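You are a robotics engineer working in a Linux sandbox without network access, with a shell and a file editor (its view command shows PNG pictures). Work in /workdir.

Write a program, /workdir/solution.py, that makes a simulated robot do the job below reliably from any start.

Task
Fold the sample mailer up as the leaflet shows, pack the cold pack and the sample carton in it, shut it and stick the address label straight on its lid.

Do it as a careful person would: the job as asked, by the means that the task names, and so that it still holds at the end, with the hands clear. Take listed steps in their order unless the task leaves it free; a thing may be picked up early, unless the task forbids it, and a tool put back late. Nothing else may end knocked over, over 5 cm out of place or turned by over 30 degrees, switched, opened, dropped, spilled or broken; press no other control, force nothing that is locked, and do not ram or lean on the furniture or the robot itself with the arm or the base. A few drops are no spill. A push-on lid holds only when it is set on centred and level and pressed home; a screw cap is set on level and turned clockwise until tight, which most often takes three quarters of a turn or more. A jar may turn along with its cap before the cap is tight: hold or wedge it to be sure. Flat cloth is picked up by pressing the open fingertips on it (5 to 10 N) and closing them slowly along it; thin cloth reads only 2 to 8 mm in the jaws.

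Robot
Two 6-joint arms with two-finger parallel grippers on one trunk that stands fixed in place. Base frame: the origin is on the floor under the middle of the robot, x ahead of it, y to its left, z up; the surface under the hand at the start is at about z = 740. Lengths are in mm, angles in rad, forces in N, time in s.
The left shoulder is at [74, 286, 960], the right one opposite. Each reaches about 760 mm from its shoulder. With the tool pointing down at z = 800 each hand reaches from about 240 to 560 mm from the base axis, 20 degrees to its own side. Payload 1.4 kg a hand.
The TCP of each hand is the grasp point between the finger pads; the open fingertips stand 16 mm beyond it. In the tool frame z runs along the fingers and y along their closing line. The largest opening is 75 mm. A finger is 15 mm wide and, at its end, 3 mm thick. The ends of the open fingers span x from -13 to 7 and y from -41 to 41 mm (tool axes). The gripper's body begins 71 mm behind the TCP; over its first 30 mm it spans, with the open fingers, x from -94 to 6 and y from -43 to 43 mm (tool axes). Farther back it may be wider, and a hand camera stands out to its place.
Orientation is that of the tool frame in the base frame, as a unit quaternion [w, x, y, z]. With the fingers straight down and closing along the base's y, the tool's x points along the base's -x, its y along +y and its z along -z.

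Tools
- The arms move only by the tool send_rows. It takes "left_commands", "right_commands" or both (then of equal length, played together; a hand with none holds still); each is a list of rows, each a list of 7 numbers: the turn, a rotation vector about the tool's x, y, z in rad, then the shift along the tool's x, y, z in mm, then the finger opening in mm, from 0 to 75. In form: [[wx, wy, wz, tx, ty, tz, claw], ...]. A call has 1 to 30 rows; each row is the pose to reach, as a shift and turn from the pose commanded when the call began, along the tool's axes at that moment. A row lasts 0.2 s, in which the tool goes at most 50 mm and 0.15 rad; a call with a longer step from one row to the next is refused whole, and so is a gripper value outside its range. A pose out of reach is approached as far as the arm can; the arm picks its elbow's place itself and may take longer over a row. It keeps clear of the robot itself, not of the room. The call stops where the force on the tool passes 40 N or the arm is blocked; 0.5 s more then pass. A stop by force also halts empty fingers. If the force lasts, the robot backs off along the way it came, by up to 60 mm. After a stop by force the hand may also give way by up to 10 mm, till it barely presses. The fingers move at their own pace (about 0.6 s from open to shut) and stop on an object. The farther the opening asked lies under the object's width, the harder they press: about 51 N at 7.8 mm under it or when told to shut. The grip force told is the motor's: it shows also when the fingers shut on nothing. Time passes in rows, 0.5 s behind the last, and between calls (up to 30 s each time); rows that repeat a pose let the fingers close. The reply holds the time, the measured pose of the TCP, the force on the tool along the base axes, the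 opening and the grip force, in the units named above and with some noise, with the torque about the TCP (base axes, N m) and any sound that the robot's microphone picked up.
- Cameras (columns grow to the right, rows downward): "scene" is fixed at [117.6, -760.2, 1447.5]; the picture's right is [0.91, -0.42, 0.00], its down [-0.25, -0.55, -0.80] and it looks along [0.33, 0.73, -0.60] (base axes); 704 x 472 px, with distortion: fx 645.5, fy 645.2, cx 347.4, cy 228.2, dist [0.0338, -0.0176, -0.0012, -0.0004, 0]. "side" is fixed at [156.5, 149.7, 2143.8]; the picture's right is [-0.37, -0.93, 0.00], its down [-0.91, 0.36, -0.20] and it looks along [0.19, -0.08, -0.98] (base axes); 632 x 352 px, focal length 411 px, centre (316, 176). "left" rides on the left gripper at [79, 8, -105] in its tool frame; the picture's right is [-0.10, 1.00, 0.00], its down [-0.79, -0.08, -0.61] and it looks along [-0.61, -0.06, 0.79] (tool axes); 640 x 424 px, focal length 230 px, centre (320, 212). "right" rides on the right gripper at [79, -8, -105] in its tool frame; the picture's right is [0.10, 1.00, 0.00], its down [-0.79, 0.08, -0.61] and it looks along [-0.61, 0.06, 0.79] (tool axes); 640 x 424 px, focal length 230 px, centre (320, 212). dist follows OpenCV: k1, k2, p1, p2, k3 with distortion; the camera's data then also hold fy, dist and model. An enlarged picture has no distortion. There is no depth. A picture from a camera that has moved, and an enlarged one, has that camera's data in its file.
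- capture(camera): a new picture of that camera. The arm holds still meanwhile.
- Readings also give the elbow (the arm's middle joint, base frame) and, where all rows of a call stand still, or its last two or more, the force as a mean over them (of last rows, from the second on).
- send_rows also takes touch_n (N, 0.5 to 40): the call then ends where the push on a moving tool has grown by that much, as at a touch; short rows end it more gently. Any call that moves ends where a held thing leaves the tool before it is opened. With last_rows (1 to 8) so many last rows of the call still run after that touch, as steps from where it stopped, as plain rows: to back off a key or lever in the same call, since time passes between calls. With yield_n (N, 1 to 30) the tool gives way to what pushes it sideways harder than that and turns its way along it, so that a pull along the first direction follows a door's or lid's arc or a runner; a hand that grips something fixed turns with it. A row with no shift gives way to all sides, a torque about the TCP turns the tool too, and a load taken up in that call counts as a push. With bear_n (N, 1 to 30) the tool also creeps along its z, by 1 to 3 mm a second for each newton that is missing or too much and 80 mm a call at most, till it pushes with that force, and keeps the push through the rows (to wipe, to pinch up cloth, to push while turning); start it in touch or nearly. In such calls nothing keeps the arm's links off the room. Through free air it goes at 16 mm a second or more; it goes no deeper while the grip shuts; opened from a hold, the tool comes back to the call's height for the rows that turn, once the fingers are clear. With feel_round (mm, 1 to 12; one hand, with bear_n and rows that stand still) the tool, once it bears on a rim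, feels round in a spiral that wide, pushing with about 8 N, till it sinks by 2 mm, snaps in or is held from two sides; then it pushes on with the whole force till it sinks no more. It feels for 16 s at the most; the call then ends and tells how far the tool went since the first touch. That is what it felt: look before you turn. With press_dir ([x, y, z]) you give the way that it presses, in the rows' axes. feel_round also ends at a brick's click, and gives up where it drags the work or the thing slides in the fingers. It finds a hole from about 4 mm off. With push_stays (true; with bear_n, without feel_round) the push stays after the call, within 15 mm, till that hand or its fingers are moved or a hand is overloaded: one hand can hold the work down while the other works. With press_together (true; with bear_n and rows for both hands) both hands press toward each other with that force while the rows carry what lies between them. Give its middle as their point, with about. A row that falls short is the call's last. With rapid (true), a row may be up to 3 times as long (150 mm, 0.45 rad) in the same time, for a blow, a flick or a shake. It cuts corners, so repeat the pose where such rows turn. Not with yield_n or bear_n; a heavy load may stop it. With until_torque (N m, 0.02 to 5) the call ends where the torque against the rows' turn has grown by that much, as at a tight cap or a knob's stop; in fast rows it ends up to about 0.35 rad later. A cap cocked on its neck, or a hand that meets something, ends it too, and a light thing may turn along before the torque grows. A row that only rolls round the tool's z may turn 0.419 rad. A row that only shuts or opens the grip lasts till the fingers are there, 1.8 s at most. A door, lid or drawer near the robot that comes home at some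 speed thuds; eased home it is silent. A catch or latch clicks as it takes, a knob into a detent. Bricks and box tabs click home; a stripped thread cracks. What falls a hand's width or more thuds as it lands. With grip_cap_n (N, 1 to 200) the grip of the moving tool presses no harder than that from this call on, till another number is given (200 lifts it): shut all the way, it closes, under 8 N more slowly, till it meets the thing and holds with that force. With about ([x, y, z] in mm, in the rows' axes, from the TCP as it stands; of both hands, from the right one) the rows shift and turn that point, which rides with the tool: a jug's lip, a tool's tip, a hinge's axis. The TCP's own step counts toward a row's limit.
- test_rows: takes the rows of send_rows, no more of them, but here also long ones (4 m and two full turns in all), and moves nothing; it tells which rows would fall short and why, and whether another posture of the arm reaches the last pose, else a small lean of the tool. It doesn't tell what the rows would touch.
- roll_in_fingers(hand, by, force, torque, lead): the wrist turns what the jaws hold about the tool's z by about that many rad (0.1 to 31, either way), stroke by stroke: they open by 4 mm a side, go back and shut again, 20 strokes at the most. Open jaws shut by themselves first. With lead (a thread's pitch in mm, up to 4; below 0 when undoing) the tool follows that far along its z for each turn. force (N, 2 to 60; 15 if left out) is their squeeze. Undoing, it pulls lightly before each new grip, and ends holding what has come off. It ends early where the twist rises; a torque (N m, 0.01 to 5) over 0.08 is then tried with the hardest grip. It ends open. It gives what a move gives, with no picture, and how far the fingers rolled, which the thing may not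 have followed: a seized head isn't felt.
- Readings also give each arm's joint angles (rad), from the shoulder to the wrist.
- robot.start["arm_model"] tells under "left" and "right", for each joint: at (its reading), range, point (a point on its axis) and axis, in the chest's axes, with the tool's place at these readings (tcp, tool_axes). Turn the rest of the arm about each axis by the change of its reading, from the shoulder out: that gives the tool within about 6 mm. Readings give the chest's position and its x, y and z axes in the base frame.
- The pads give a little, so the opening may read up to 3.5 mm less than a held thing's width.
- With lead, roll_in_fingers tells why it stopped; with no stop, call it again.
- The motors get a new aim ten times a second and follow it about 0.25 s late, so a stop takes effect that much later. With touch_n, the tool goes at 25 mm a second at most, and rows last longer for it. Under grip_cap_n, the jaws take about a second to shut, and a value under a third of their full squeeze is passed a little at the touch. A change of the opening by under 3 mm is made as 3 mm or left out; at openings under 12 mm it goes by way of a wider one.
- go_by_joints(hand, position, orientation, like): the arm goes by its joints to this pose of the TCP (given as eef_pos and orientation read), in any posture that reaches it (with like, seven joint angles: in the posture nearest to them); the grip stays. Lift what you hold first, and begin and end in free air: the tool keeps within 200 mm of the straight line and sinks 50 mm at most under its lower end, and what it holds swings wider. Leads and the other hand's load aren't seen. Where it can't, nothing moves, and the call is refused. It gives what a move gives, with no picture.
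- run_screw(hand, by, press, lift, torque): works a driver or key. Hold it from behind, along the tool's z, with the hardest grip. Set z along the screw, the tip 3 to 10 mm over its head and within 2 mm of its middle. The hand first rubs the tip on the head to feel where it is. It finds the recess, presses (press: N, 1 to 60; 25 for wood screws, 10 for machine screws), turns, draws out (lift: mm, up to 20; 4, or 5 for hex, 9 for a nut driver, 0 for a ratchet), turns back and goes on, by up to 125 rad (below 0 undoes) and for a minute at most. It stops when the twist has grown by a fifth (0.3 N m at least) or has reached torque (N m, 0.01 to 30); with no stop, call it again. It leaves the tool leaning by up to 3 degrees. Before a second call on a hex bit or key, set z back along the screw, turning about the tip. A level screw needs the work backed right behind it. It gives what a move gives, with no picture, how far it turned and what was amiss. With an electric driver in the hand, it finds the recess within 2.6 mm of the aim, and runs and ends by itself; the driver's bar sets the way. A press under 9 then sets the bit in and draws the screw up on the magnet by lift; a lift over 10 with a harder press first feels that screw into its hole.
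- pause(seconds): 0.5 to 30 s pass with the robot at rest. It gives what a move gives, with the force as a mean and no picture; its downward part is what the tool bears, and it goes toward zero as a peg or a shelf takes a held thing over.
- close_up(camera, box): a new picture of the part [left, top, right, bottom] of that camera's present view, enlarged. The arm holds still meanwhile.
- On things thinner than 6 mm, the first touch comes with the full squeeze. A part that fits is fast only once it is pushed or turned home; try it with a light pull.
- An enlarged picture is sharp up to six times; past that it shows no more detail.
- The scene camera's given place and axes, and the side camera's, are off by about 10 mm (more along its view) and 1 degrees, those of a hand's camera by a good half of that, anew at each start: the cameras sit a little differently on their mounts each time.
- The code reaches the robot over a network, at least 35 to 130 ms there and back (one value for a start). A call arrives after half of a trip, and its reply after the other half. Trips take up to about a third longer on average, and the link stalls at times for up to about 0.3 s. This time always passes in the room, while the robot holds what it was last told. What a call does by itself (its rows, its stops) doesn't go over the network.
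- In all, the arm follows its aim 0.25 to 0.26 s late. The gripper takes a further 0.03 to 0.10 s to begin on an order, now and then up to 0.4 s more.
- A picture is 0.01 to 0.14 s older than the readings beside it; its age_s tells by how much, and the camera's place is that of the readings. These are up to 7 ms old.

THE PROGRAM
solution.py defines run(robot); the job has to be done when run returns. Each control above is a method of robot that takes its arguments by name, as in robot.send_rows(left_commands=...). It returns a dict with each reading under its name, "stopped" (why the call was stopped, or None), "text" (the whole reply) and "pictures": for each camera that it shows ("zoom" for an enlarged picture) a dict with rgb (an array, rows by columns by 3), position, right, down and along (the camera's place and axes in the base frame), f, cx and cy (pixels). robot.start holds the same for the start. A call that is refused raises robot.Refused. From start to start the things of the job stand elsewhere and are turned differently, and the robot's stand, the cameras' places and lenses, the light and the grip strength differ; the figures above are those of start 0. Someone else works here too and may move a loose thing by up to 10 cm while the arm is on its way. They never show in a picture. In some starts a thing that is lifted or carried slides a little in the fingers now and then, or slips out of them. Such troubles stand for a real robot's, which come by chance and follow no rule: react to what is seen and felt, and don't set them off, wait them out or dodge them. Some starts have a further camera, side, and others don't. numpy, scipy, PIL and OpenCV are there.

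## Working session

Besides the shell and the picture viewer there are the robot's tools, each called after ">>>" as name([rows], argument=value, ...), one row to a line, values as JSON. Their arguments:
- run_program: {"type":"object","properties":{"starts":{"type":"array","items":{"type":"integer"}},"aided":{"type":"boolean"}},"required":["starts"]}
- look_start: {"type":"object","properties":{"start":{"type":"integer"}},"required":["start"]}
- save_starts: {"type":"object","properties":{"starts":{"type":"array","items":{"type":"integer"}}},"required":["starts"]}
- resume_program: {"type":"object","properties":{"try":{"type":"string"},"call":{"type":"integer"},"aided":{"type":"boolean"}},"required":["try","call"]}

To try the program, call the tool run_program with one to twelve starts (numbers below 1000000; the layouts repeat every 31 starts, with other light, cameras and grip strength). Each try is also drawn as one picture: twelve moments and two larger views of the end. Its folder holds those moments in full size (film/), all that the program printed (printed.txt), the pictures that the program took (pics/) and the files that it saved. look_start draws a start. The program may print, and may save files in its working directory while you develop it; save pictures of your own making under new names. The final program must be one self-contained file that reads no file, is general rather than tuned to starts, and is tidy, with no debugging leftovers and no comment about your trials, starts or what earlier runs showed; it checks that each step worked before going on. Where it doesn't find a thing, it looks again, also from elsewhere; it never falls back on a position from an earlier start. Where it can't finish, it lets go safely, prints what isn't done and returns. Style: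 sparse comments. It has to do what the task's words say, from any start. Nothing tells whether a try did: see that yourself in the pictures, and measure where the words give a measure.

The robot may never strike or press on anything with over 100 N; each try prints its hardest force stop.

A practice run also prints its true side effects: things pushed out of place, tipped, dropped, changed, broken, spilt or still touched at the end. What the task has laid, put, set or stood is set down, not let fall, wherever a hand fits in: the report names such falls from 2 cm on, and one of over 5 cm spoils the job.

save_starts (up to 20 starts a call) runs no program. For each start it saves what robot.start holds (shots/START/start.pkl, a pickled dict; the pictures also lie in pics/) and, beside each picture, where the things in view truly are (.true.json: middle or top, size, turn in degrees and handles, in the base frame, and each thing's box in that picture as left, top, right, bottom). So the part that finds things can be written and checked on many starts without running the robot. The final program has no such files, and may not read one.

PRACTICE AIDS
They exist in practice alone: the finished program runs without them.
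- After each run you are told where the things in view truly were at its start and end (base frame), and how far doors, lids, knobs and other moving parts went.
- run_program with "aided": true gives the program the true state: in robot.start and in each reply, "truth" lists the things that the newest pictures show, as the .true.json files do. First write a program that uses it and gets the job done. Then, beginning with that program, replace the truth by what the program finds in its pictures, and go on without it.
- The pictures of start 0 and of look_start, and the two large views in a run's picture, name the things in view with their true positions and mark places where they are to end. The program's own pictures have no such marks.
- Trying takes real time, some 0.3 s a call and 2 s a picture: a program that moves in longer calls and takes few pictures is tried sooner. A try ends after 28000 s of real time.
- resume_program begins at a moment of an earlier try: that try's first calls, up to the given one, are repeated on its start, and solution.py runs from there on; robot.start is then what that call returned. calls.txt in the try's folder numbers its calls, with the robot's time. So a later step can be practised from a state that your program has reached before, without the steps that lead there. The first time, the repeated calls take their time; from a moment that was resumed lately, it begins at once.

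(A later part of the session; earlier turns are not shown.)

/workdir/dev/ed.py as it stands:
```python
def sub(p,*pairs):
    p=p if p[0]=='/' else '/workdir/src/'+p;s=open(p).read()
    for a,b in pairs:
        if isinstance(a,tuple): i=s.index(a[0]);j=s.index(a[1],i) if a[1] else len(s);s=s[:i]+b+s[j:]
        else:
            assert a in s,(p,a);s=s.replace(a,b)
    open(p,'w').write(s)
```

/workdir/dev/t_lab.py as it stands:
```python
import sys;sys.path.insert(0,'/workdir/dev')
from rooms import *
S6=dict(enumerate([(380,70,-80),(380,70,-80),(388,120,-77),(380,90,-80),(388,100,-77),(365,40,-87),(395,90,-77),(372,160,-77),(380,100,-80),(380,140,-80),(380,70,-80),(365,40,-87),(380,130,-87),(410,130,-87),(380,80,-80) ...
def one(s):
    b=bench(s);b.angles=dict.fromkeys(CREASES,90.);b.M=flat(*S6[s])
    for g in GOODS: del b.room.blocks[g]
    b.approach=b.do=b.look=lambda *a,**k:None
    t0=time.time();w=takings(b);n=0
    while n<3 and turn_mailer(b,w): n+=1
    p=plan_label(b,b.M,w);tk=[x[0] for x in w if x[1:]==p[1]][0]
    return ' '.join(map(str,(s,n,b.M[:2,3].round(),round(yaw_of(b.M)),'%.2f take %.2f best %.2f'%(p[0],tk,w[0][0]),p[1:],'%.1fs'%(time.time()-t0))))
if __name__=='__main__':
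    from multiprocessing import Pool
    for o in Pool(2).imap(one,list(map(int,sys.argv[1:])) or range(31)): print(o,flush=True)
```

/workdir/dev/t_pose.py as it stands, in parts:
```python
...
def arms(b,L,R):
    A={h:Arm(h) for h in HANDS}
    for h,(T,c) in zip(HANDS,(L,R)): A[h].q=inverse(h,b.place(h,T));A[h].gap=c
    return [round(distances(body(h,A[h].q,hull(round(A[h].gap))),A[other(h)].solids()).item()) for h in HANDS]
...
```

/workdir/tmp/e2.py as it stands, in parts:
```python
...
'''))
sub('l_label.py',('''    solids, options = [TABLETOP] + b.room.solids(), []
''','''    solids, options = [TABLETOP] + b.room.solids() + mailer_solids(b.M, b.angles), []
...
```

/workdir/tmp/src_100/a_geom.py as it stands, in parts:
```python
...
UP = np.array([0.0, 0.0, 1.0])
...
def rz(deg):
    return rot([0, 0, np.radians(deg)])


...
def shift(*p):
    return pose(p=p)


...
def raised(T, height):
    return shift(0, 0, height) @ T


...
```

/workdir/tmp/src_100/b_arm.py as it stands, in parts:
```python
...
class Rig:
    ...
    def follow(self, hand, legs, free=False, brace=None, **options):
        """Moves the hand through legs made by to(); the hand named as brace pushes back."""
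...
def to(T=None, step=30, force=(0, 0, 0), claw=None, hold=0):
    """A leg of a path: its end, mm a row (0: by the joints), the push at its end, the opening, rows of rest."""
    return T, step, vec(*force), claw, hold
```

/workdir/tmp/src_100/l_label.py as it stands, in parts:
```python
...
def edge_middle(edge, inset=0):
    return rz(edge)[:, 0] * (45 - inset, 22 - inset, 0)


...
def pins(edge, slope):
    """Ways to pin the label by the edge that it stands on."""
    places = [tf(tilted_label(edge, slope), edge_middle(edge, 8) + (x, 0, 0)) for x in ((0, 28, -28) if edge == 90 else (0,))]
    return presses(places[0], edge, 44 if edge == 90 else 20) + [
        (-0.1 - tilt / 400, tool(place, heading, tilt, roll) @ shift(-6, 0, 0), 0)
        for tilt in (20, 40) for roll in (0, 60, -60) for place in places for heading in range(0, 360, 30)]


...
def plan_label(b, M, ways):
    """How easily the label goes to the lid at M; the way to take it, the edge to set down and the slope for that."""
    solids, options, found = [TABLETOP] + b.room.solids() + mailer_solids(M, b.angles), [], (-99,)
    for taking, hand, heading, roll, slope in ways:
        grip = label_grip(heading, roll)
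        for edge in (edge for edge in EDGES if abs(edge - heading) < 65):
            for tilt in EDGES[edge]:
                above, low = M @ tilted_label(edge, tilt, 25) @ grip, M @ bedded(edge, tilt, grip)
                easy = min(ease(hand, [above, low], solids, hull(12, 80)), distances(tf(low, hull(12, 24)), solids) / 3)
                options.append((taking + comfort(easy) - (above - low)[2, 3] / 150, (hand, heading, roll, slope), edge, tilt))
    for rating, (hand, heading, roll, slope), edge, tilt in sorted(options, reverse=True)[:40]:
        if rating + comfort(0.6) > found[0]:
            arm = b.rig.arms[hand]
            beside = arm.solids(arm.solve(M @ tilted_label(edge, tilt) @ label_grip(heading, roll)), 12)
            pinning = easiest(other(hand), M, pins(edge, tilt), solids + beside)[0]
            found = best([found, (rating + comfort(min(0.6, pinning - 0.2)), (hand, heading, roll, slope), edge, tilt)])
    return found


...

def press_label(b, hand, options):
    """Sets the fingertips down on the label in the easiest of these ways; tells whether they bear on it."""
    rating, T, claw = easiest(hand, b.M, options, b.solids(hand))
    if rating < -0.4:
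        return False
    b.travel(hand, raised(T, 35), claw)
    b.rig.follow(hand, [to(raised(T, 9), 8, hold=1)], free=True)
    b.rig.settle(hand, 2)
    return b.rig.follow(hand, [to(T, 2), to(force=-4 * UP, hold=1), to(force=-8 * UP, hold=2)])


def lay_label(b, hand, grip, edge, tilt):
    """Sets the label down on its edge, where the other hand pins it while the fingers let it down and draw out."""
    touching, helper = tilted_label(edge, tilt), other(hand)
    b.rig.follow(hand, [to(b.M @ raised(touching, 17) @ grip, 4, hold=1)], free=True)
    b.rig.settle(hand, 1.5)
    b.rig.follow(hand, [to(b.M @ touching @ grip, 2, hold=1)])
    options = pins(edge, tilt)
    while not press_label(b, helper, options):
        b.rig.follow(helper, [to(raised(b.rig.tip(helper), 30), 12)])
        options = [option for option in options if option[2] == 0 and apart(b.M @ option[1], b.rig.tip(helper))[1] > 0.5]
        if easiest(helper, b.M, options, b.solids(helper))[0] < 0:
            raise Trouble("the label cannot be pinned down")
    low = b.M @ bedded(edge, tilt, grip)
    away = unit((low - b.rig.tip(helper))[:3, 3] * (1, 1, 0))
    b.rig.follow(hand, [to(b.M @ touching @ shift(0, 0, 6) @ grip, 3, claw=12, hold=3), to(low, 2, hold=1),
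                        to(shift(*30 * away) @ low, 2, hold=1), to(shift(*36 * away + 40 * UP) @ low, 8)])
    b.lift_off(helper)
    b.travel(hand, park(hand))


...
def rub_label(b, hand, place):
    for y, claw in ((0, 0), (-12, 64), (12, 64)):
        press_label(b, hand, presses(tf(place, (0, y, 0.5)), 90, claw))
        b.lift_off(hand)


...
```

View /workdir/tmp/m.png

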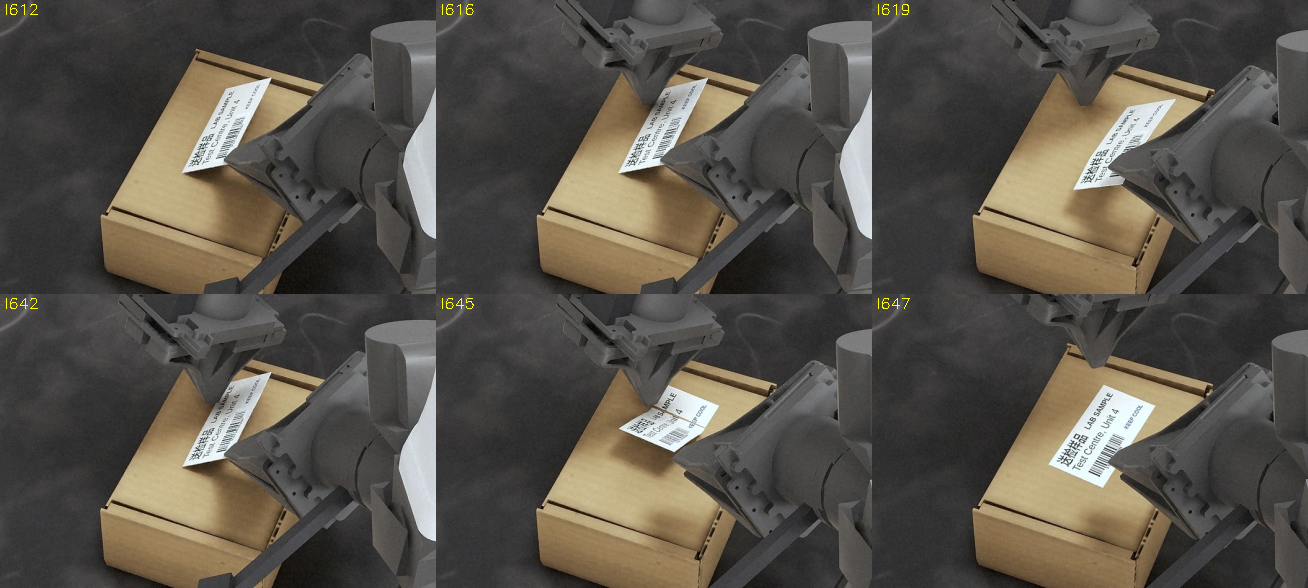

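```bash
cd /workdir && cat > tmp/e4.py <<'EOF'
import sys;sys.path.insert(0,'/workdir/dev')
from ed import sub
sub('l_label.py',
('edge_middle(edge, 8) + (x, 0, 0)','edge_middle(edge, 12) + (x, 0, 0)'),
('def press_label(b, hand, options):','def press_label(b, hand, options, push=-8 * UP):'),
('[to(T, 2), to(force=-4 * UP, hold=1), to(force=-8 * UP, hold=2)]','[to(T, 2), to(force=push / 2, hold=1), to(force=push, hold=2)]'),
('''    options = pins(edge, tilt)
    while not press_label(b, helper, options):
''','''    options, uphill = pins(edge, tilt), -b.M[:3, :3] @ rz(edge)[:, 0]
    while not press_label(b, helper, options, 4 * (np.tan(np.radians(max(0, tilt - 20))) * uphill - UP)):
'''),
('''    b.rig.follow(hand, [to(b.M @ touching @ shift(0, 0, 6) @ grip, 3, claw=12, hold=3), to(low, 2, hold=1),
                        to(shift(*30 * away) @ low, 2, hold=1), to(shift(*36 * away + 40 * UP) @ low, 8)])
''','''    b.rig.follow(hand, [to(b.M @ touching @ shift(0, 0, 6) @ grip, 3, claw=12, hold=3), to(low, 2, hold=1)])
    b.rig.follow(helper, [to(raised(b.rig.arms[helper].goal, -4), 2, -8 * UP, hold=2)])
    b.rig.follow(hand, [to(shift(*30 * away) @ low, 2, hold=1), to(shift(*36 * away + 40 * UP) @ low, 8)])
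'''),
('((0, 0), (-12, 64), (12, 64))','((0, 0), (0, 36), (-12, 68), (12, 68))'),
('- (above - low)[2, 3] / 150, (hand','- (above - low)[2, 3] / 150 - max(0, tilt - 24) / 100, (hand'),
)
EOF
python tmp/e4.py && python dev/t_lab.py 9 22 7 11 13 1 && python dev/build.py dev keep quiet lab
```

```text
9 0 [380. 140.] -80 1.26 take 0.48 best 0.53 (('right', 110, 90, 3), 90, 36) 9.9s
22 0 [380.  80.] -80 1.27 take 0.51 best 0.51 (('left', 55, -90, 3), 90, 36) 4.2s
7 0 [372. 160.] -77 1.07 take 0.25 best 0.33 (('right', 110, -90, 12), 90, 24) 2.5s
11 1 [402.  57.] -69 1.43 take 0.48 best 0.49 (('right', 115, -90, 3), 90, 24) 5.0s
13 0 [410. 130.] -87 1.42 take 0.53 best 0.53 (('left', 75, -90, 3), 90, 30) 8.2s
1 0 [380.  70.] -80 1.26 take 0.37 best 0.48 (('right', 155, -90, 9), 180, 20) 4.1s
```

>>> run_program(starts=[71,73,74,80,83,88,62,64,65,66,68,72], aided=true)

```text
start 71: the program ran to its end; ended at 1255 s after 672 calls; force stops 0; side effects: none; picture: runs/103_start71/film.png
truly, at the start (base frame, mm): sample mailer middle [426.0, 170.0, 741.0], turned 2.0 degrees; cold pack middle [593.0, 321.0, 749.0], turned 45.0 degrees; sample mailer inside top [426.0, 174.0, 743.0], turned 2.0 degrees; sample carton middle [473.0, 583.0, 749.0], turned 51.0 degrees; address label middle [582.0, -142.0, 816.0], turned -130.0 degrees; sample mailer left front ear middle [319.0, 76.0, 741.0], turned to -0.0 degrees (shut 90.0, open 0.0); sample mailer left back ear middle [311.0, 254.0, 741.0], turned to 0.0 degrees (shut 90.0, open 0.0); sample mailer left lid wing middle [318.0, 346.0, 741.0], turned to 0.0 degrees (shut 90.0, open 0.0); sample mailer left outer wall middle [306.0, 165.0, 741.0], turned to -0.0 degrees (shut 90.0, open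 0.0); sample mailer left wall top middle [271.0, 164.0, 741.0], turned to -0.0 degrees (shut 90.0, open 0.0); sample mailer left inner wall middle [237.0, 162.0, 741.0], turned to -0.0 degrees (shut 90.0, open 0.0); sample mailer front wall middle [430.0, 80.0, 741.0], turned to 0.0 degrees (shut 90.0, open 0.0); sample mailer back wall middle [422.0, 261.0, 741.0], turned to -0.0 degrees (shut 90.0, open 0.0); sample mailer lid middle [419.0, 349.0, 741.0], turned to -0.0 degrees (shut 90.0, open 0.0); sample mailer tuck flap middle [415.0, 434.0, 741.0], turned to -0.0 degrees (shut 90.0, open 0.0); sample mailer right back ear middle [533.0, 264.0, 741.0], turned to 0.0 degrees (shut 90.0, open 0.0)
truly, at the end (base frame, mm): sample mailer middle [390.0, 67.0, 741.0], turned -82.0 degrees; cold pack middle [394.0, 31.0, 752.0], turned 5.0 degrees; sample mailer inside top [394.0, 68.0, 743.0], turned -82.0 degrees; sample carton middle [386.0, 97.0, 752.0], turned 7.0 degrees; address label middle [397.0, 44.0, 804.0], turned -79.0 degrees; sample mailer lid middle [390.0, 67.0, 802.0], turned to 91.2 degrees (shut 90.0, open 0.0); sample mailer right wall top middle [402.0, -17.0, 805.0], turned to 89.5 degrees (shut 90.0, open 0.0); sample mailer right lid wing middle [401.0, -10.0, 779.0], turned to 89.1 degrees (shut 90.0, open 0.0); sample mailer right inner wall middle [401.0, -14.0, 774.0], turned to 89.9 degrees (shut 90.0, open 0.0); sample mailer left wall top middle [378.0, 151.0, 805.0], turned to 89.9 degrees (shut 90.0, open 0.0); sample mailer back wall middle [448.0, 75.0, 773.0], turned to 91.1 degrees (shut 90.0, open 0.0); sample mailer right outer wall middle [402.0, -21.0, 773.0], turned to 89.6 degrees (shut 90.0, open 0.0); sample mailer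 right back ear middle [434.0, -13.0, 771.0], turned to 89.5 degrees (shut 90.0, open 0.0); sample mailer tuck flap middle [334.0, 59.0, 772.0], turned to 88.4 degrees (shut 90.0, open 0.0); sample mailer left lid wing middle [381.0, 138.0, 779.0], turned to 103.2 degrees (shut 90.0, open 0.0); sample mailer right front ear middle [369.0, -22.0, 772.0], turned to 89.5 degrees (shut 90.0, open 0.0)
truly, parts that move: sample mailer left front ear turns from 90 (shut) to 0 (open) degrees: -0 at the start, -0 to 172 on the way, 89.5 at the end; sample mailer left back ear turns from 90 (shut) to 0 (open) degrees: 0 at the start, -30 to 172 on the way, 89.5 at the end; sample mailer left lid wing turns from 90 (shut) to 0 (open) degrees: 0 at the start, 0 to 172 on the way, 103.2 at the end; sample mailer left outer wall turns from 90 (shut) to 0 (open) degrees: -0 at the start, -5.3 to 90.6 on the way, 89.6 at the end; sample mailer left wall top turns from 90 (shut) to 0 (open) degrees: -0 at the start, -0 to 92.1 on the way, 89.9 at the end; sample mailer left inner wall turns from 90 (shut) to 0 (open) degrees: -0 at the start, -0 to 110.6 on the way, 89.4 at the end; sample mailer front wall turns from 90 (shut) to 0 (open) degrees: 0 at the start, 0 to 91.2 on the way, 89.3 at the end; sample mailer back wall turns from 90 (shut) to 0 (open) degrees: -0 at the start, -2.3 to 148.5 on the way, 91.1 at the end
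[410] stop in roll_side<roll_sides stopped in row 6 (right hand): the held thing left the tool; the commanded pose is now the measured one
[660] lay_label ['left hand : row 23 (row 23: the arm would meet the other arm; short by 5.0 mm and 0.0 rad)']
[665] lay_label ['left hand : row 4 (row 4: the arm would meet the other arm; short by 14.0 mm and 0.035 rad)']
[667] lay_label ['left hand : row 1 (row 1: the arm would meet the other arm; short by 33.0 mm and 0.105 rad)']
[670] withdraw ['left hand : row 1 (row 1: the arm would meet the other arm; short by 31.0 mm and 0.087 rad)']
[672] withdraw ['left hand : row 1 (row 1: the arm would meet the other arm; short by 13.0 mm and 0.035 rad)']
ENDED in 9 sticking the label on: Trouble('the left hand was stopped on its way') withdraw: Trouble('the left hand was stopped on its way') calls 672 pics 227 1903s

start 73: the program ran to its end; ended at 1501 s after 867 calls; force stops 0; side effects: none; picture: runs/103_start73/film.png
truly, at the start (base frame, mm): sample mailer middle [424.0, 235.0, 741.0], turned 174.0 degrees; cold pack middle [436.0, 531.0, 749.0], turned 106.0 degrees; sample mailer inside top [423.0, 231.0, 743.0], turned 174.0 degrees; sample carton middle [310.0, 416.0, 749.0], turned 20.0 degrees; address label middle [531.0, -207.0, 816.0], turned -60.0 degrees; sample mailer right lid wing middle [306.0, 66.0, 741.0], turned to 0.0 degrees (shut 90.0, open 0.0); sample mailer tuck flap middle [398.0, -28.0, 741.0], turned to -0.0 degrees (shut 90.0, open 0.0); sample mailer lid middle [406.0, 56.0, 741.0], turned to -0.0 degrees (shut 90.0, open 0.0); sample mailer right back ear middle [304.0, 157.0, 741.0], turned to 0.0 degrees (shut 90.0, open 0.0); sample mailer right front ear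 middle [322.0, 335.0, 741.0], turned to -0.0 degrees (shut 90.0, open 0.0); sample mailer right outer wall middle [304.0, 247.0, 741.0], turned to -0.0 degrees (shut 90.0, open 0.0); sample mailer right wall top middle [270.0, 250.0, 741.0], turned to -0.0 degrees (shut 90.0, open 0.0); sample mailer right inner wall middle [236.0, 253.0, 741.0], turned to -0.0 degrees (shut 90.0, open 0.0); sample mailer back wall middle [415.0, 145.0, 741.0], turned to -0.0 degrees (shut 90.0, open 0.0); sample mailer front wall middle [433.0, 325.0, 741.0], turned to 0.0 degrees (shut 90.0, open 0.0); sample mailer left lid wing middle [506.0, 46.0, 741.0], turned to 0.0 degrees (shut 90.0, open 0.0)
truly, at the end (base frame, mm): sample mailer middle [413.0, 112.0, 741.0], turned -74.0 degrees; cold pack middle [426.0, 71.0, 752.0], turned 13.0 degrees; sample mailer inside top [417.0, 113.0, 743.0], turned -74.0 degrees; sample carton middle [406.0, 141.0, 752.0], turned 16.0 degrees; address label middle [414.0, 94.0, 804.0], turned -73.0 degrees; sample mailer left wall top middle [389.0, 193.0, 804.0], turned to 90.8 degrees (shut 90.0, open 0.0); sample mailer left front ear middle [357.0, 184.0, 772.0], turned to 89.5 degrees (shut 90.0, open 0.0); sample mailer left outer wall middle [388.0, 196.0, 773.0], turned to 89.6 degrees (shut 90.0, open 0.0); sample mailer left inner wall middle [390.0, 190.0, 773.0], turned to 88.6 degrees (shut 90.0, open 0.0); sample mailer left lid wing middle [394.0, 181.0, 779.0], turned to 103.0 degrees (shut 90.0, open 0.0); sample mailer left back ear middle [420.0, 202.0, 771.0], turned to 89.5 degrees (shut 90.0, open 0.0); sample mailer lid middle [414.0, 112.0, 802.0], turned to 91.4 degrees (shut 90.0, open 0.0); sample mailer front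 wall middle [356.0, 95.0, 773.0], turned to 89.5 degrees (shut 90.0, open 0.0); sample mailer tuck flap middle [359.0, 96.0, 772.0], turned to 88.2 degrees (shut 90.0, open 0.0)
truly, parts that move: sample mailer right lid wing turns from 90 (shut) to 0 (open) degrees: 0 at the start, -0.1 to 148.3 on the way, 89 at the end; sample mailer tuck flap turns from 90 (shut) to 0 (open) degrees: -0 at the start, -0 to 138.8 on the way, 88.2 at the end; sample mailer lid turns from 90 (shut) to 0 (open) degrees: -0 at the start, -2.3 to 91.5 on the way, 91.4 at the end; sample mailer right back ear turns from 90 (shut) to 0 (open) degrees: 0 at the start, -27.8 to 172 on the way, 89.5 at the end; sample mailer right front ear turns from 90 (shut) to 0 (open) degrees: -0 at the start, -0 to 172 on the way, 89.5 at the end; sample mailer right outer wall turns from 90 (shut) to 0 (open) degrees: -0 at the start, -0 to 90.5 on the way, 89.6 at the end; sample mailer right wall top turns from 90 (shut) to 0 (open) degrees: -0 at the start, -0.3 to 99.5 on the way, 93.2 at the end; sample mailer right inner wall turns from 90 (shut) to 0 (open) degrees: -0 at the start, -0 to 110.3 on the way, 86.2 at the end
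[495] stop in roll_side<roll_sides stopped in row 6 (left hand): the held thing left the tool; the commanded pose is now the measured one
[640] stop in bring_over<pack stopped in row 7 (left hand): the held thing left the tool; the commanded pose is now the measured one
done calls 867 pics 267 2101s

start 74: the program ran to its end; ended at 1287 s after 679 calls; force stops 0; side effects: none; picture: runs/103_start74/film.png
truly, at the start (base frame, mm): sample mailer middle [411.0, 109.0, 741.0], turned -119.0 degrees; cold pack middle [664.0, 233.0, 749.0], turned -61.0 degrees; sample mailer inside top [415.0, 107.0, 743.0], turned -119.0 degrees; sample carton middle [510.0, 472.0, 749.0], turned 47.0 degrees; address label middle [513.0, -202.0, 816.0], turned -122.0 degrees; sample mailer right inner wall middle [318.0, -56.0, 741.0], turned to 0.0 degrees (shut 90.0, open 0.0); sample mailer right wall top middle [335.0, -26.0, 741.0], turned to 0.0 degrees (shut 90.0, open 0.0); sample mailer right outer wall middle [352.0, 5.0, 741.0], turned to -0.0 degrees (shut 90.0, open 0.0); sample mailer right front ear middle [279.0, 56.0, 741.0], turned to -0.0 degrees (shut 90.0, open 0.0); sample mailer right back ear middle [434.0, -32.0, 741.0], turned to 0.0 degrees (shut 90.0, open 0.0); sample mailer left front ear middle [388.0, 250.0, 741.0], turned to -0.0 degrees (shut 90.0, open 0.0); sample mailer front wall middle [333.0, 153.0, 741.0], turned to 0.0 degrees (shut 90.0, open 0.0); sample mailer left outer wall middle [470.0, 214.0, 741.0], turned to -0.0 degrees (shut 90.0, open 0.0); sample mailer left wall top middle [487.0, 244.0, 741.0], turned to 0.0 degrees (shut 90.0, open 0.0); sample mailer right lid wing middle [519.0, -67.0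, 741.0], turned to 0.0 degrees (shut 90.0, open 0.0); sample mailer back wall middle [490.0, 64.0, 741.0], turned to -0.0 degrees (shut 90.0, open 0.0)
truly, at the end (base frame, mm): sample mailer middle [390.0, 104.0, 741.0], turned -87.0 degrees; cold pack middle [395.0, 69.0, 752.0], turned 2.0 degrees; sample mailer inside top [394.0, 105.0, 743.0], turned -87.0 degrees; sample carton middle [391.0, 136.0, 752.0], turned 2.0 degrees; address label middle [389.0, 89.0, 804.0], turned -90.0 degrees; sample mailer left wall top middle [385.0, 189.0, 805.0], turned to 89.2 degrees (shut 90.0, open 0.0); sample mailer left front ear middle [352.0, 188.0, 772.0], turned to 89.5 degrees (shut 90.0, open 0.0); sample mailer left outer wall middle [385.0, 193.0, 773.0], turned to 89.6 degrees (shut 90.0, open 0.0); sample mailer left inner wall middle [386.0, 186.0, 774.0], turned to 90.2 degrees (shut 90.0, open 0.0); sample mailer left lid wing middle [387.0, 176.0, 779.0], turned to 103.1 degrees (shut 90.0, open 0.0); sample mailer left back ear middle [418.0, 191.0, 771.0], turned to 89.5 degrees (shut 90.0, open 0.0); sample mailer front wall middle [330.0, 102.0, 773.0], turned to 89.4 degrees (shut 90.0, open 0.0); sample mailer tuck flap middle [333.0, 102.0, 772.0], turned to 88.3 degrees (shut 90.0, open 0.0); sample mailer lid middle [390.0, 104.0, 802.0], turned to 91.3 degrees (shut 90.0, open 0.0); label feeder middle [559.0, -230.0, 777.0], turned -123.0 degrees
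truly, parts that move: sample mailer right inner wall turns from 90 (shut) to 0 (open) degrees: 0 at the start, 0 to 109.1 on the way, 89.7 at the end; sample mailer right wall top turns from 90 (shut) to 0 (open) degrees: 0 at the start, -0.2 to 99.3 on the way, 89.7 at the end; sample mailer right outer wall turns from 90 (shut) to 0 (open) degrees: -0 at the start, -0 to 90.5 on the way, 89.6 at the end; sample mailer right front ear turns from 90 (shut) to 0 (open) degrees: -0 at the start, -0 to 172 on the way, 89.5 at the end; sample mailer right back ear turns from 90 (shut) to 0 (open) degrees: 0 at the start, -29.9 to 172 on the way, 89.5 at the end; sample mailer left front ear turns from 90 (shut) to 0 (open) degrees: -0 at the start, -0 to 172 on the way, 89.5 at the end; sample mailer front wall turns from 90 (shut) to 0 (open) degrees: 0 at the start, 0 to 90.6 on the way, 89.4 at the end; sample mailer left outer wall turns from 90 (shut) to 0 (open) degrees: -0 at the start, -5.7 to 90.7 on the way, 89.6 at the end
[191] stop in take_front<pull_to_site stopped in row 5 (left hand): the held thing left the tool; the commanded pose is now the measured one
done calls 679 pics 240 1903s

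start 80: the program ran to its end; ended at 1263 s after 669 calls; force stops 0; side effects: none; picture: runs/103_start80/film.png
truly, at the start (base frame, mm): sample mailer middle [376.0, 134.0, 741.0], turned -76.0 degrees; cold pack middle [595.0, 405.0, 749.0], turned 60.0 degrees; sample mailer inside top [380.0, 134.0, 743.0], turned -76.0 degrees; sample carton middle [470.0, 385.0, 749.0], turned 141.0 degrees; address label middle [495.0, -149.0, 816.0], turned -103.0 degrees; sample mailer left inner wall middle [332.0, 317.0, 741.0], turned to 0.0 degrees (shut 90.0, open 0.0); sample mailer right front ear middle [316.0, 4.0, 741.0], turned to -0.0 degrees (shut 90.0, open 0.0); sample mailer left wall top middle [340.0, 284.0, 741.0], turned to 0.0 degrees (shut 90.0, open 0.0); sample mailer left outer wall middle [348.0, 250.0, 741.0], turned to -0.0 degrees (shut 90.0, open 0.0); sample mailer left front ear middle [264.0, 221.0, 741.0], turned to -0.0 degrees (shut 90.0, open 0.0); sample mailer front wall middle [289.0, 112.0, 741.0], turned to 0.0 degrees (shut 90.0, open 0.0); sample mailer left back ear middle [437.0, 263.0, 741.0], turned to 0.0 degrees (shut 90.0, open 0.0); sample mailer right outer wall middle [405.0, 17.0, 741.0], turned to -0.0 degrees (shut 90.0, open 0.0); sample mailer right wall top middle [413.0, -17.0, 741.0], turned to 0.0 degrees (shut 90.0, open 0.0); sample mailer right inner wall middle [421.0, -50.0, 741.0], turned to 0.0 degrees (shut 90.0, open 0.0); sample mailer left lid wing middle [528.0, 274.0, 741.0], turned to 0.0 degrees (shut 90.0, open 0.0)
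truly, at the end (base frame, mm): sample mailer middle [364.0, 70.0, 741.0], turned -94.0 degrees; cold pack middle [360.0, 34.0, 752.0], turned -6.0 degrees; sample mailer inside top [368.0, 70.0, 743.0], turned -94.0 degrees; sample carton middle [371.0, 100.0, 752.0], turned 175.0 degrees; address label middle [360.0, 59.0, 804.0], turned -90.0 degrees; sample mailer left wall top middle [370.0, 155.0, 805.0], turned to 90.0 degrees (shut 90.0, open 0.0); sample mailer left front ear middle [337.0, 158.0, 772.0], turned to 89.5 degrees (shut 90.0, open 0.0); sample mailer left outer wall middle [370.0, 159.0, 773.0], turned to 89.6 degrees (shut 90.0, open 0.0); sample mailer left inner wall middle [370.0, 152.0, 774.0], turned to 89.4 degrees (shut 90.0, open 0.0); sample mailer left lid wing middle [370.0, 142.0, 779.0], turned to 103.1 degrees (shut 90.0, open 0.0); sample mailer left back ear middle [402.0, 153.0, 771.0], turned to 89.5 degrees (shut 90.0, open 0.0); sample mailer front wall middle [304.0, 75.0, 773.0], turned to 89.3 degrees (shut 90.0, open 0.0); sample mailer tuck flap middle [307.0, 75.0, 772.0], turned to 88.3 degrees (shut 90.0, open 0.0); sample mailer lid middle [364.0, 70.0, 802.0], turned to 91.3 degrees (shut 90.0, open 0.0)
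truly, parts that move: sample mailer left inner wall turns from 90 (shut) to 0 (open) degrees: 0 at the start, 0 to 111.2 on the way, 89.4 at the end; sample mailer right front ear turns from 90 (shut) to 0 (open) degrees: -0 at the start, -0 to 172 on the way, 89.5 at the end; sample mailer left wall top turns from 90 (shut) to 0 (open) degrees: 0 at the start, 0 to 97.4 on the way, 90 at the end; sample mailer left outer wall turns from 90 (shut) to 0 (open) degrees: -0 at the start, -8.8 to 90.6 on the way, 89.6 at the end; sample mailer left front ear turns from 90 (shut) to 0 (open) degrees: -0 at the start, -0 to 172 on the way, 89.5 at the end; sample mailer front wall turns from 90 (shut) to 0 (open) degrees: 0 at the start, 0 to 90.7 on the way, 89.3 at the end; sample mailer left back ear turns from 90 (shut) to 0 (open) degrees: 0 at the start, -28.5 to 172 on the way, 89.5 at the end; sample mailer right outer wall turns from 90 (shut) to 0 (open) degrees: -0 at the start, -0 to 90.5 on the way, 89.6 at the end

done calls 669 pics 231 1876s

start 83: the program ran to its end; ended at 1437 s after 803 calls; force stops 0; side effects: none; picture: runs/103_start83/film.png
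truly, at the start (base frame, mm): sample mailer middle [446.0, 136.0, 741.0], turned 27.0 degrees; cold pack middle [619.0, 505.0, 749.0], turned 152.0 degrees; sample mailer inside top [444.0, 139.0, 743.0], turned 27.0 degrees; sample carton middle [576.0, 373.0, 749.0], turned -179.0 degrees; address label middle [447.0, -219.0, 816.0], turned -126.0 degrees; sample mailer left inner wall middle [277.0, 49.0, 741.0], turned to -0.0 degrees (shut 90.0, open 0.0); sample mailer left wall top middle [308.0, 65.0, 741.0], turned to -0.0 degrees (shut 90.0, open 0.0); sample mailer left outer wall middle [339.0, 81.0, 741.0], turned to -0.0 degrees (shut 90.0, open 0.0); sample mailer left front ear middle [387.0, 6.0, 741.0], turned to -0.0 degrees (shut 90.0, open 0.0); sample mailer left back ear middle [306.0, 164.0, 741.0], turned to 0.0 degrees (shut 90.0, open 0.0); sample mailer front wall middle [487.0, 55.0, 741.0], turned to 0.0 degrees (shut 90.0, open 0.0); sample mailer tuck flap middle [325.0, 371.0, 741.0], turned to -0.0 degrees (shut 90.0, open 0.0); sample mailer left lid wing middle [274.0, 250.0, 741.0], turned to 0.0 degrees (shut 90.0, open 0.0); sample mailer back wall middle [404.0, 216.0, 741.0], turned to -0.0 degrees (shut 90.0, open 0.0); label feeder middle [497.0, -255.0, 777.0], turned -126.0 degrees; sample mailer lid middle [364.0, 295.0, 741.0], turned to -0.0 degrees (shut 90.0, open 0.0)
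truly, at the end (base frame, mm): sample mailer middle [402.0, 133.0, 741.0], turned -75.0 degrees; cold pack middle [411.0, 99.0, 752.0], turned -166.0 degrees; sample mailer inside top [406.0, 134.0, 743.0], turned -75.0 degrees; sample carton middle [401.0, 163.0, 752.0], turned -167.0 degrees; address label middle [407.0, 123.0, 804.0], turned -76.0 degrees; sample mailer left wall top middle [380.0, 216.0, 805.0], turned to 88.2 degrees (shut 90.0, open 0.0); sample mailer left front ear middle [348.0, 207.0, 772.0], turned to 89.5 degrees (shut 90.0, open 0.0); sample mailer left outer wall middle [380.0, 219.0, 773.0], turned to 89.6 degrees (shut 90.0, open 0.0); sample mailer left inner wall middle [381.0, 212.0, 774.0], turned to 91.1 degrees (shut 90.0, open 0.0); sample mailer left lid wing middle [385.0, 203.0, 779.0], turned to 103.1 degrees (shut 90.0, open 0.0); sample mailer left back ear middle [412.0, 224.0, 771.0], turned to 89.5 degrees (shut 90.0, open 0.0); label feeder middle [496.0, -255.0, 777.0], turned -126.0 degrees; sample mailer lid middle [402.0, 134.0, 802.0], turned to 91.5 degrees (shut 90.0, open 0.0); sample mailer front wall middle [344.0, 118.0, 773.0], turned to 89.4 degrees (shut 90.0, open 0.0); sample mailer tuck flap middle [347.0, 119.0, 772.0], turned to 88.1 degrees (shut 90.0, open 0.0); sample mailer back wall middle [458.0, 148.0, 773.0], turned to 90.8 degrees (shut 90.0, open 0.0)
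truly, parts that move: sample mailer left inner wall turns from 90 (shut) to 0 (open) degrees: -0 at the start, -0 to 111.4 on the way, 91.1 at the end; sample mailer left wall top turns from 90 (shut) to 0 (open) degrees: -0 at the start, -0 to 92.8 on the way, 88.2 at the end; sample mailer left outer wall turns from 90 (shut) to 0 (open) degrees: -0 at the start, -5 to 90.6 on the way, 89.6 at the end; sample mailer left front ear turns from 90 (shut) to 0 (open) degrees: -0 at the start, -0 to 172 on the way, 89.5 at the end; sample mailer left back ear turns from 90 (shut) to 0 (open) degrees: 0 at the start, -27.5 to 172 on the way, 89.5 at the end; sample mailer front wall turns from 90 (shut) to 0 (open) degrees: 0 at the start, 0 to 90.9 on the way, 89.4 at the end; sample mailer tuck flap turns from 90 (shut) to 0 (open) degrees: -0 at the start, -0 to 134.9 on the way, 88.1 at the end; sample mailer left lid wing turns from 90 (shut) to 0 (open) degrees: 0 at the start, 0 to 172 on the way, 103.1 at the end
[286] stop in take_front<pull_to_site stopped in row 4 (left hand): the held thing left the tool; the commanded pose is now the measured one
[340] stop in take_front<raise_walls stopped in row 6 (left hand): the held thing left the tool; the commanded pose is now the measured one
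[475] stop in roll_side<roll_sides stopped in row 6 (left hand): the held thing left the tool; the commanded pose is now the measured one
done calls 803 pics 254 2066s

start 88: the program ran to its end; ended at 1440 s after 803 calls; force stops 0; side effects: none; picture: runs/103_start88/film.png
truly, at the start (base frame, mm): sample mailer middle [532.0, -32.0, 741.0], turned 120.0 degrees; cold pack middle [549.0, 439.0, 749.0], turned -114.0 degrees; sample mailer inside top [528.0, -34.0, 743.0], turned 120.0 degrees; sample carton middle [567.0, 227.0, 749.0], turned -65.0 degrees; address label middle [448.0, -380.0, 816.0], turned -95.0 degrees; sample mailer lid middle [377.0, -122.0, 741.0], turned to -0.0 degrees (shut 90.0, open 0.0); sample mailer right lid wing middle [326.0, -36.0, 741.0], turned to 0.0 degrees (shut 90.0, open 0.0); sample mailer tuck flap middle [303.0, -165.0, 741.0], turned to -0.0 degrees (shut 90.0, open 0.0); sample mailer back wall middle [453.0, -78.0, 741.0], turned to -0.0 degrees (shut 90.0, open 0.0); sample mailer right back ear middle [399.0, 19.0, 741.0], turned to 0.0 degrees (shut 90.0, open 0.0); sample mailer left lid wing middle [427.0, -209.0, 741.0], turned to 0.0 degrees (shut 90.0, open 0.0); sample mailer left back ear middle [511.0, -173.0, 741.0], turned to 0.0 degrees (shut 90.0, open 0.0); sample mailer right outer wall middle [471.0, 72.0, 741.0], turned to -0.0 degrees (shut 90.0, open 0.0); sample mailer right wall top middle [454.0, 102.0, 741.0], turned to 0.0 degrees (shut 90.0, open 0.0); sample mailer right inner wall middle [436.0, 131.0, 741.0], turned to 0.0 degrees (shut 90.0, open 0.0); sample mailer left outer wall middle [592.0, -136.0, 741.0], turned to -0.0 degrees (shut 90.0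, open 0.0)
truly, at the end (base frame, mm): sample mailer middle [438.0, 100.0, 741.0], turned -77.0 degrees; cold pack middle [449.0, 65.0, 752.0], turned -168.0 degrees; sample mailer inside top [442.0, 101.0, 743.0], turned -77.0 degrees; sample carton middle [436.0, 131.0, 752.0], turned 12.0 degrees; address label middle [442.0, 81.0, 804.0], turned -74.0 degrees; label feeder middle [509.0, -385.0, 777.0], turned -95.0 degrees; sample mailer left wall top middle [418.0, 183.0, 805.0], turned to 89.4 degrees (shut 90.0, open 0.0); sample mailer left front ear middle [386.0, 175.0, 772.0], turned to 89.5 degrees (shut 90.0, open 0.0); sample mailer left outer wall middle [418.0, 186.0, 773.0], turned to 89.6 degrees (shut 90.0, open 0.0); sample mailer left inner wall middle [419.0, 179.0, 774.0], turned to 89.9 degrees (shut 90.0, open 0.0); sample mailer left lid wing middle [422.0, 170.0, 779.0], turned to 103.1 degrees (shut 90.0, open 0.0); sample mailer left back ear middle [450.0, 190.0, 771.0], turned to 89.5 degrees (shut 90.0, open 0.0); sample mailer front wall middle [380.0, 87.0, 773.0], turned to 89.3 degrees (shut 90.0, open 0.0); sample mailer lid middle [438.0, 100.0, 802.0], turned to 91.2 degrees (shut 90.0, open 0.0)
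truly, parts that move: sample mailer lid turns from 90 (shut) to 0 (open) degrees: -0 at the start, -3.2 to 91.2 on the way, 91.2 at the end; sample mailer right lid wing turns from 90 (shut) to 0 (open) degrees: 0 at the start, 0 to 150.3 on the way, 89.1 at the end; sample mailer tuck flap turns from 90 (shut) to 0 (open) degrees: -0 at the start, -0 to 136 on the way, 88.4 at the end; sample mailer back wall turns from 90 (shut) to 0 (open) degrees: -0 at the start, -2.5 to 148.3 on the way, 91.1 at the end; sample mailer right back ear turns from 90 (shut) to 0 (open) degrees: 0 at the start, -28.4 to 172 on the way, 89.5 at the end; sample mailer left lid wing turns from 90 (shut) to 0 (open) degrees: 0 at the start, 0 to 172 on the way, 103.1 at the end; sample mailer left back ear turns from 90 (shut) to 0 (open) degrees: 0 at the start, -28.7 to 172 on the way, 89.5 at the end; sample mailer right outer wall turns from 90 (shut) to 0 (open) degrees: -0 at the start, -0.1 to 90.5 on the way, 89.6 at the end
[481] stop in roll_side<roll_sides stopped in row 6 (left hand): the held thing left the tool; the commanded pose is now the measured one
done calls 803 pics 249 2078s

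start 62: the program ran to its end; ended at 1312 s after 695 calls; force stops 0; side effects: none; picture: runs/103_start62/film.png
truly, at the start (base frame, mm): sample mailer middle [392.0, -102.0, 741.0], turned -89.0 degrees; cold pack middle [280.0, 188.0, 749.0], turned -86.0 degrees; sample mailer inside top [396.0, -102.0, 743.0], turned -89.0 degrees; sample carton middle [521.0, 118.0, 749.0], turned -172.0 degrees; address label middle [537.0, -322.0, 816.0], turned -70.0 degrees; sample mailer right front ear middle [306.0, -215.0, 741.0], turned to -0.0 degrees (shut 90.0, open 0.0); sample mailer right outer wall middle [395.0, -222.0, 741.0], turned to -0.0 degrees (shut 90.0, open 0.0); sample mailer right wall top middle [396.0, -257.0, 741.0], turned to 0.0 degrees (shut 90.0, open 0.0); sample mailer right inner wall middle [397.0, -291.0, 741.0], turned to 0.0 degrees (shut 90.0, open 0.0); sample mailer front wall middle [302.0, -104.0, 741.0], turned to 0.0 degrees (shut 90.0, open 0.0); sample mailer left front ear middle [300.0, 7.0, 741.0], turned to -0.0 degrees (shut 90.0, open 0.0); sample mailer right back ear middle [484.0, -211.0, 741.0], turned to 0.0 degrees (shut 90.0, open 0.0); sample mailer left wall top middle [389.0, 53.0, 741.0], turned to 0.0 degrees (shut 90.0, open 0.0); sample mailer left inner wall middle [388.0, 87.0, 741.0], turned to 0.0 degrees (shut 90.0, open 0.0); sample mailer left outer wall middle [389.0, 18.0, 741.0], turned to -0.0 degrees (shut 90.0, open 0.0); sample mailer back wall middle [483.0, -100.0, 741.0], turned to -0.0 degrees (shut 90.0, open 0.0)
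truly, at the end (base frame, mm): sample mailer middle [391.0, 79.0, 741.0], turned -80.0 degrees; cold pack middle [403.0, 42.0, 752.0], turned 9.0 degrees; sample mailer inside top [395.0, 80.0, 743.0], turned -80.0 degrees; sample carton middle [393.0, 110.0, 752.0], turned -168.0 degrees; address label middle [392.0, 63.0, 804.0], turned -77.0 degrees; sample mailer left wall top middle [375.0, 163.0, 805.0], turned to 89.6 degrees (shut 90.0, open 0.0); sample mailer left front ear middle [343.0, 157.0, 772.0], turned to 89.5 degrees (shut 90.0, open 0.0); sample mailer left outer wall middle [375.0, 166.0, 773.0], turned to 89.6 degrees (shut 90.0, open 0.0); sample mailer left inner wall middle [376.0, 159.0, 774.0], turned to 89.8 degrees (shut 90.0, open 0.0); sample mailer left lid wing middle [378.0, 150.0, 779.0], turned to 103.2 degrees (shut 90.0, open 0.0); sample mailer left back ear middle [407.0, 169.0, 771.0], turned to 89.5 degrees (shut 90.0, open 0.0); label feeder middle [594.0, -301.0, 777.0], turned -70.0 degrees; sample mailer lid middle [391.0, 79.0, 802.0], turned to 91.2 degrees (shut 90.0, open 0.0)
truly, parts that move: sample mailer right front ear turns from 90 (shut) to 0 (open) degrees: -0 at the start, -0 to 172 on the way, 89.5 at the end; sample mailer right outer wall turns from 90 (shut) to 0 (open) degrees: -0 at the start, -0 to 90.4 on the way, 89.6 at the end; sample mailer right wall top turns from 90 (shut) to 0 (open) degrees: 0 at the start, -0.3 to 99.5 on the way, 89.4 at the end; sample mailer right inner wall turns from 90 (shut) to 0 (open) degrees: 0 at the start, 0 to 109.1 on the way, 90 at the end; sample mailer front wall turns from 90 (shut) to 0 (open) degrees: 0 at the start, 0 to 90.5 on the way, 89.3 at the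 end; sample mailer left front ear turns from 90 (shut) to 0 (open) degrees: -0 at the start, -0 to 172 on the way, 89.5 at the end; sample mailer right back ear turns from 90 (shut) to 0 (open) degrees: 0 at the start, -41.2 to 172 on the way, 89.5 at the end; sample mailer left wall top turns from 90 (shut) to 0 (open) degrees: 0 at the start, 0 to 98.9 on the way, 89.6 at the end
[374] stop in roll_side<roll_sides stopped in row 6 (left hand): the held thing left the tool; the commanded pose is now the measured one
done calls 695 pics 237 1885s

start 64: the program ran to its end; ended at 1354 s after 706 calls; force stops 0; side effects: none; picture: runs/103_start64/film.png
truly, at the start (base frame, mm): sample mailer middle [453.0, 106.0, 741.0], turned -95.0 degrees; cold pack middle [661.0, 385.0, 749.0], turned 107.0 degrees; sample mailer inside top [457.0, 106.0, 743.0], turned -95.0 degrees; sample carton middle [370.0, 441.0, 749.0], turned -147.0 degrees; address label middle [457.0, -328.0, 816.0], turned -52.0 degrees; sample mailer right front ear middle [355.0, 3.0, 741.0], turned to -0.0 degrees (shut 90.0, open 0.0); sample mailer left front ear middle [373.0, 224.0, 741.0], turned to -0.0 degrees (shut 90.0, open 0.0); sample mailer front wall middle [363.0, 113.0, 741.0], turned to 0.0 degrees (shut 90.0, open 0.0); sample mailer right wall top middle [440.0, -48.0, 741.0], turned to 0.0 degrees (shut 90.0, open 0.0); sample mailer right outer wall middle [443.0, -14.0, 741.0], turned to -0.0 degrees (shut 90.0, open 0.0); sample mailer right inner wall middle [438.0, -82.0, 741.0], turned to 0.0 degrees (shut 90.0, open 0.0); sample mailer left wall top middle [466.0, 260.0, 741.0], turned to 0.0 degrees (shut 90.0, open 0.0); sample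 mailer left outer wall middle [463.0, 226.0, 741.0], turned to -0.0 degrees (shut 90.0, open 0.0); sample mailer left inner wall middle [469.0, 295.0, 741.0], turned to 0.0 degrees (shut 90.0, open 0.0); sample mailer right back ear middle [533.0, -12.0, 741.0], turned to 0.0 degrees (shut 90.0, open 0.0); sample mailer left back ear middle [551.0, 210.0, 741.0], turned to 0.0 degrees (shut 90.0, open 0.0)
truly, at the end (base frame, mm): sample mailer middle [429.0, 121.0, 741.0], turned -72.0 degrees; cold pack middle [439.0, 82.0, 752.0], turned -165.0 degrees; sample mailer inside top [433.0, 122.0, 743.0], turned -72.0 degrees; sample carton middle [425.0, 151.0, 752.0], turned -160.0 degrees; address label middle [437.0, 103.0, 804.0], turned -70.0 degrees; sample mailer left wall top middle [402.0, 202.0, 805.0], turned to 89.1 degrees (shut 90.0, open 0.0); sample mailer left front ear middle [371.0, 191.0, 772.0], turned to 89.5 degrees (shut 90.0, open 0.0); sample mailer left outer wall middle [401.0, 205.0, 773.0], turned to 89.6 degrees (shut 90.0, open 0.0); label feeder middle [496.0, -295.0, 777.0], turned -53.0 degrees; sample mailer left inner wall middle [403.0, 198.0, 774.0], turned to 90.3 degrees (shut 90.0, open 0.0); sample mailer left lid wing middle [407.0, 189.0, 779.0], turned to 103.2 degrees (shut 90.0, open 0.0); sample mailer left back ear middle [433.0, 212.0, 771.0], turned to 89.5 degrees (shut 90.0, open 0.0); sample mailer lid middle [429.0, 121.0, 802.0], turned to 91.3 degrees (shut 90.0, open 0.0); sample mailer front wall middle [373.0, 102.0, 773.0], turned to 89.4 degrees (shut 90.0, open 0.0); sample mailer tuck flap middle [375.0, 103.0, 772.0], turned to 88.3 degrees (shut 90.0, open 0.0)
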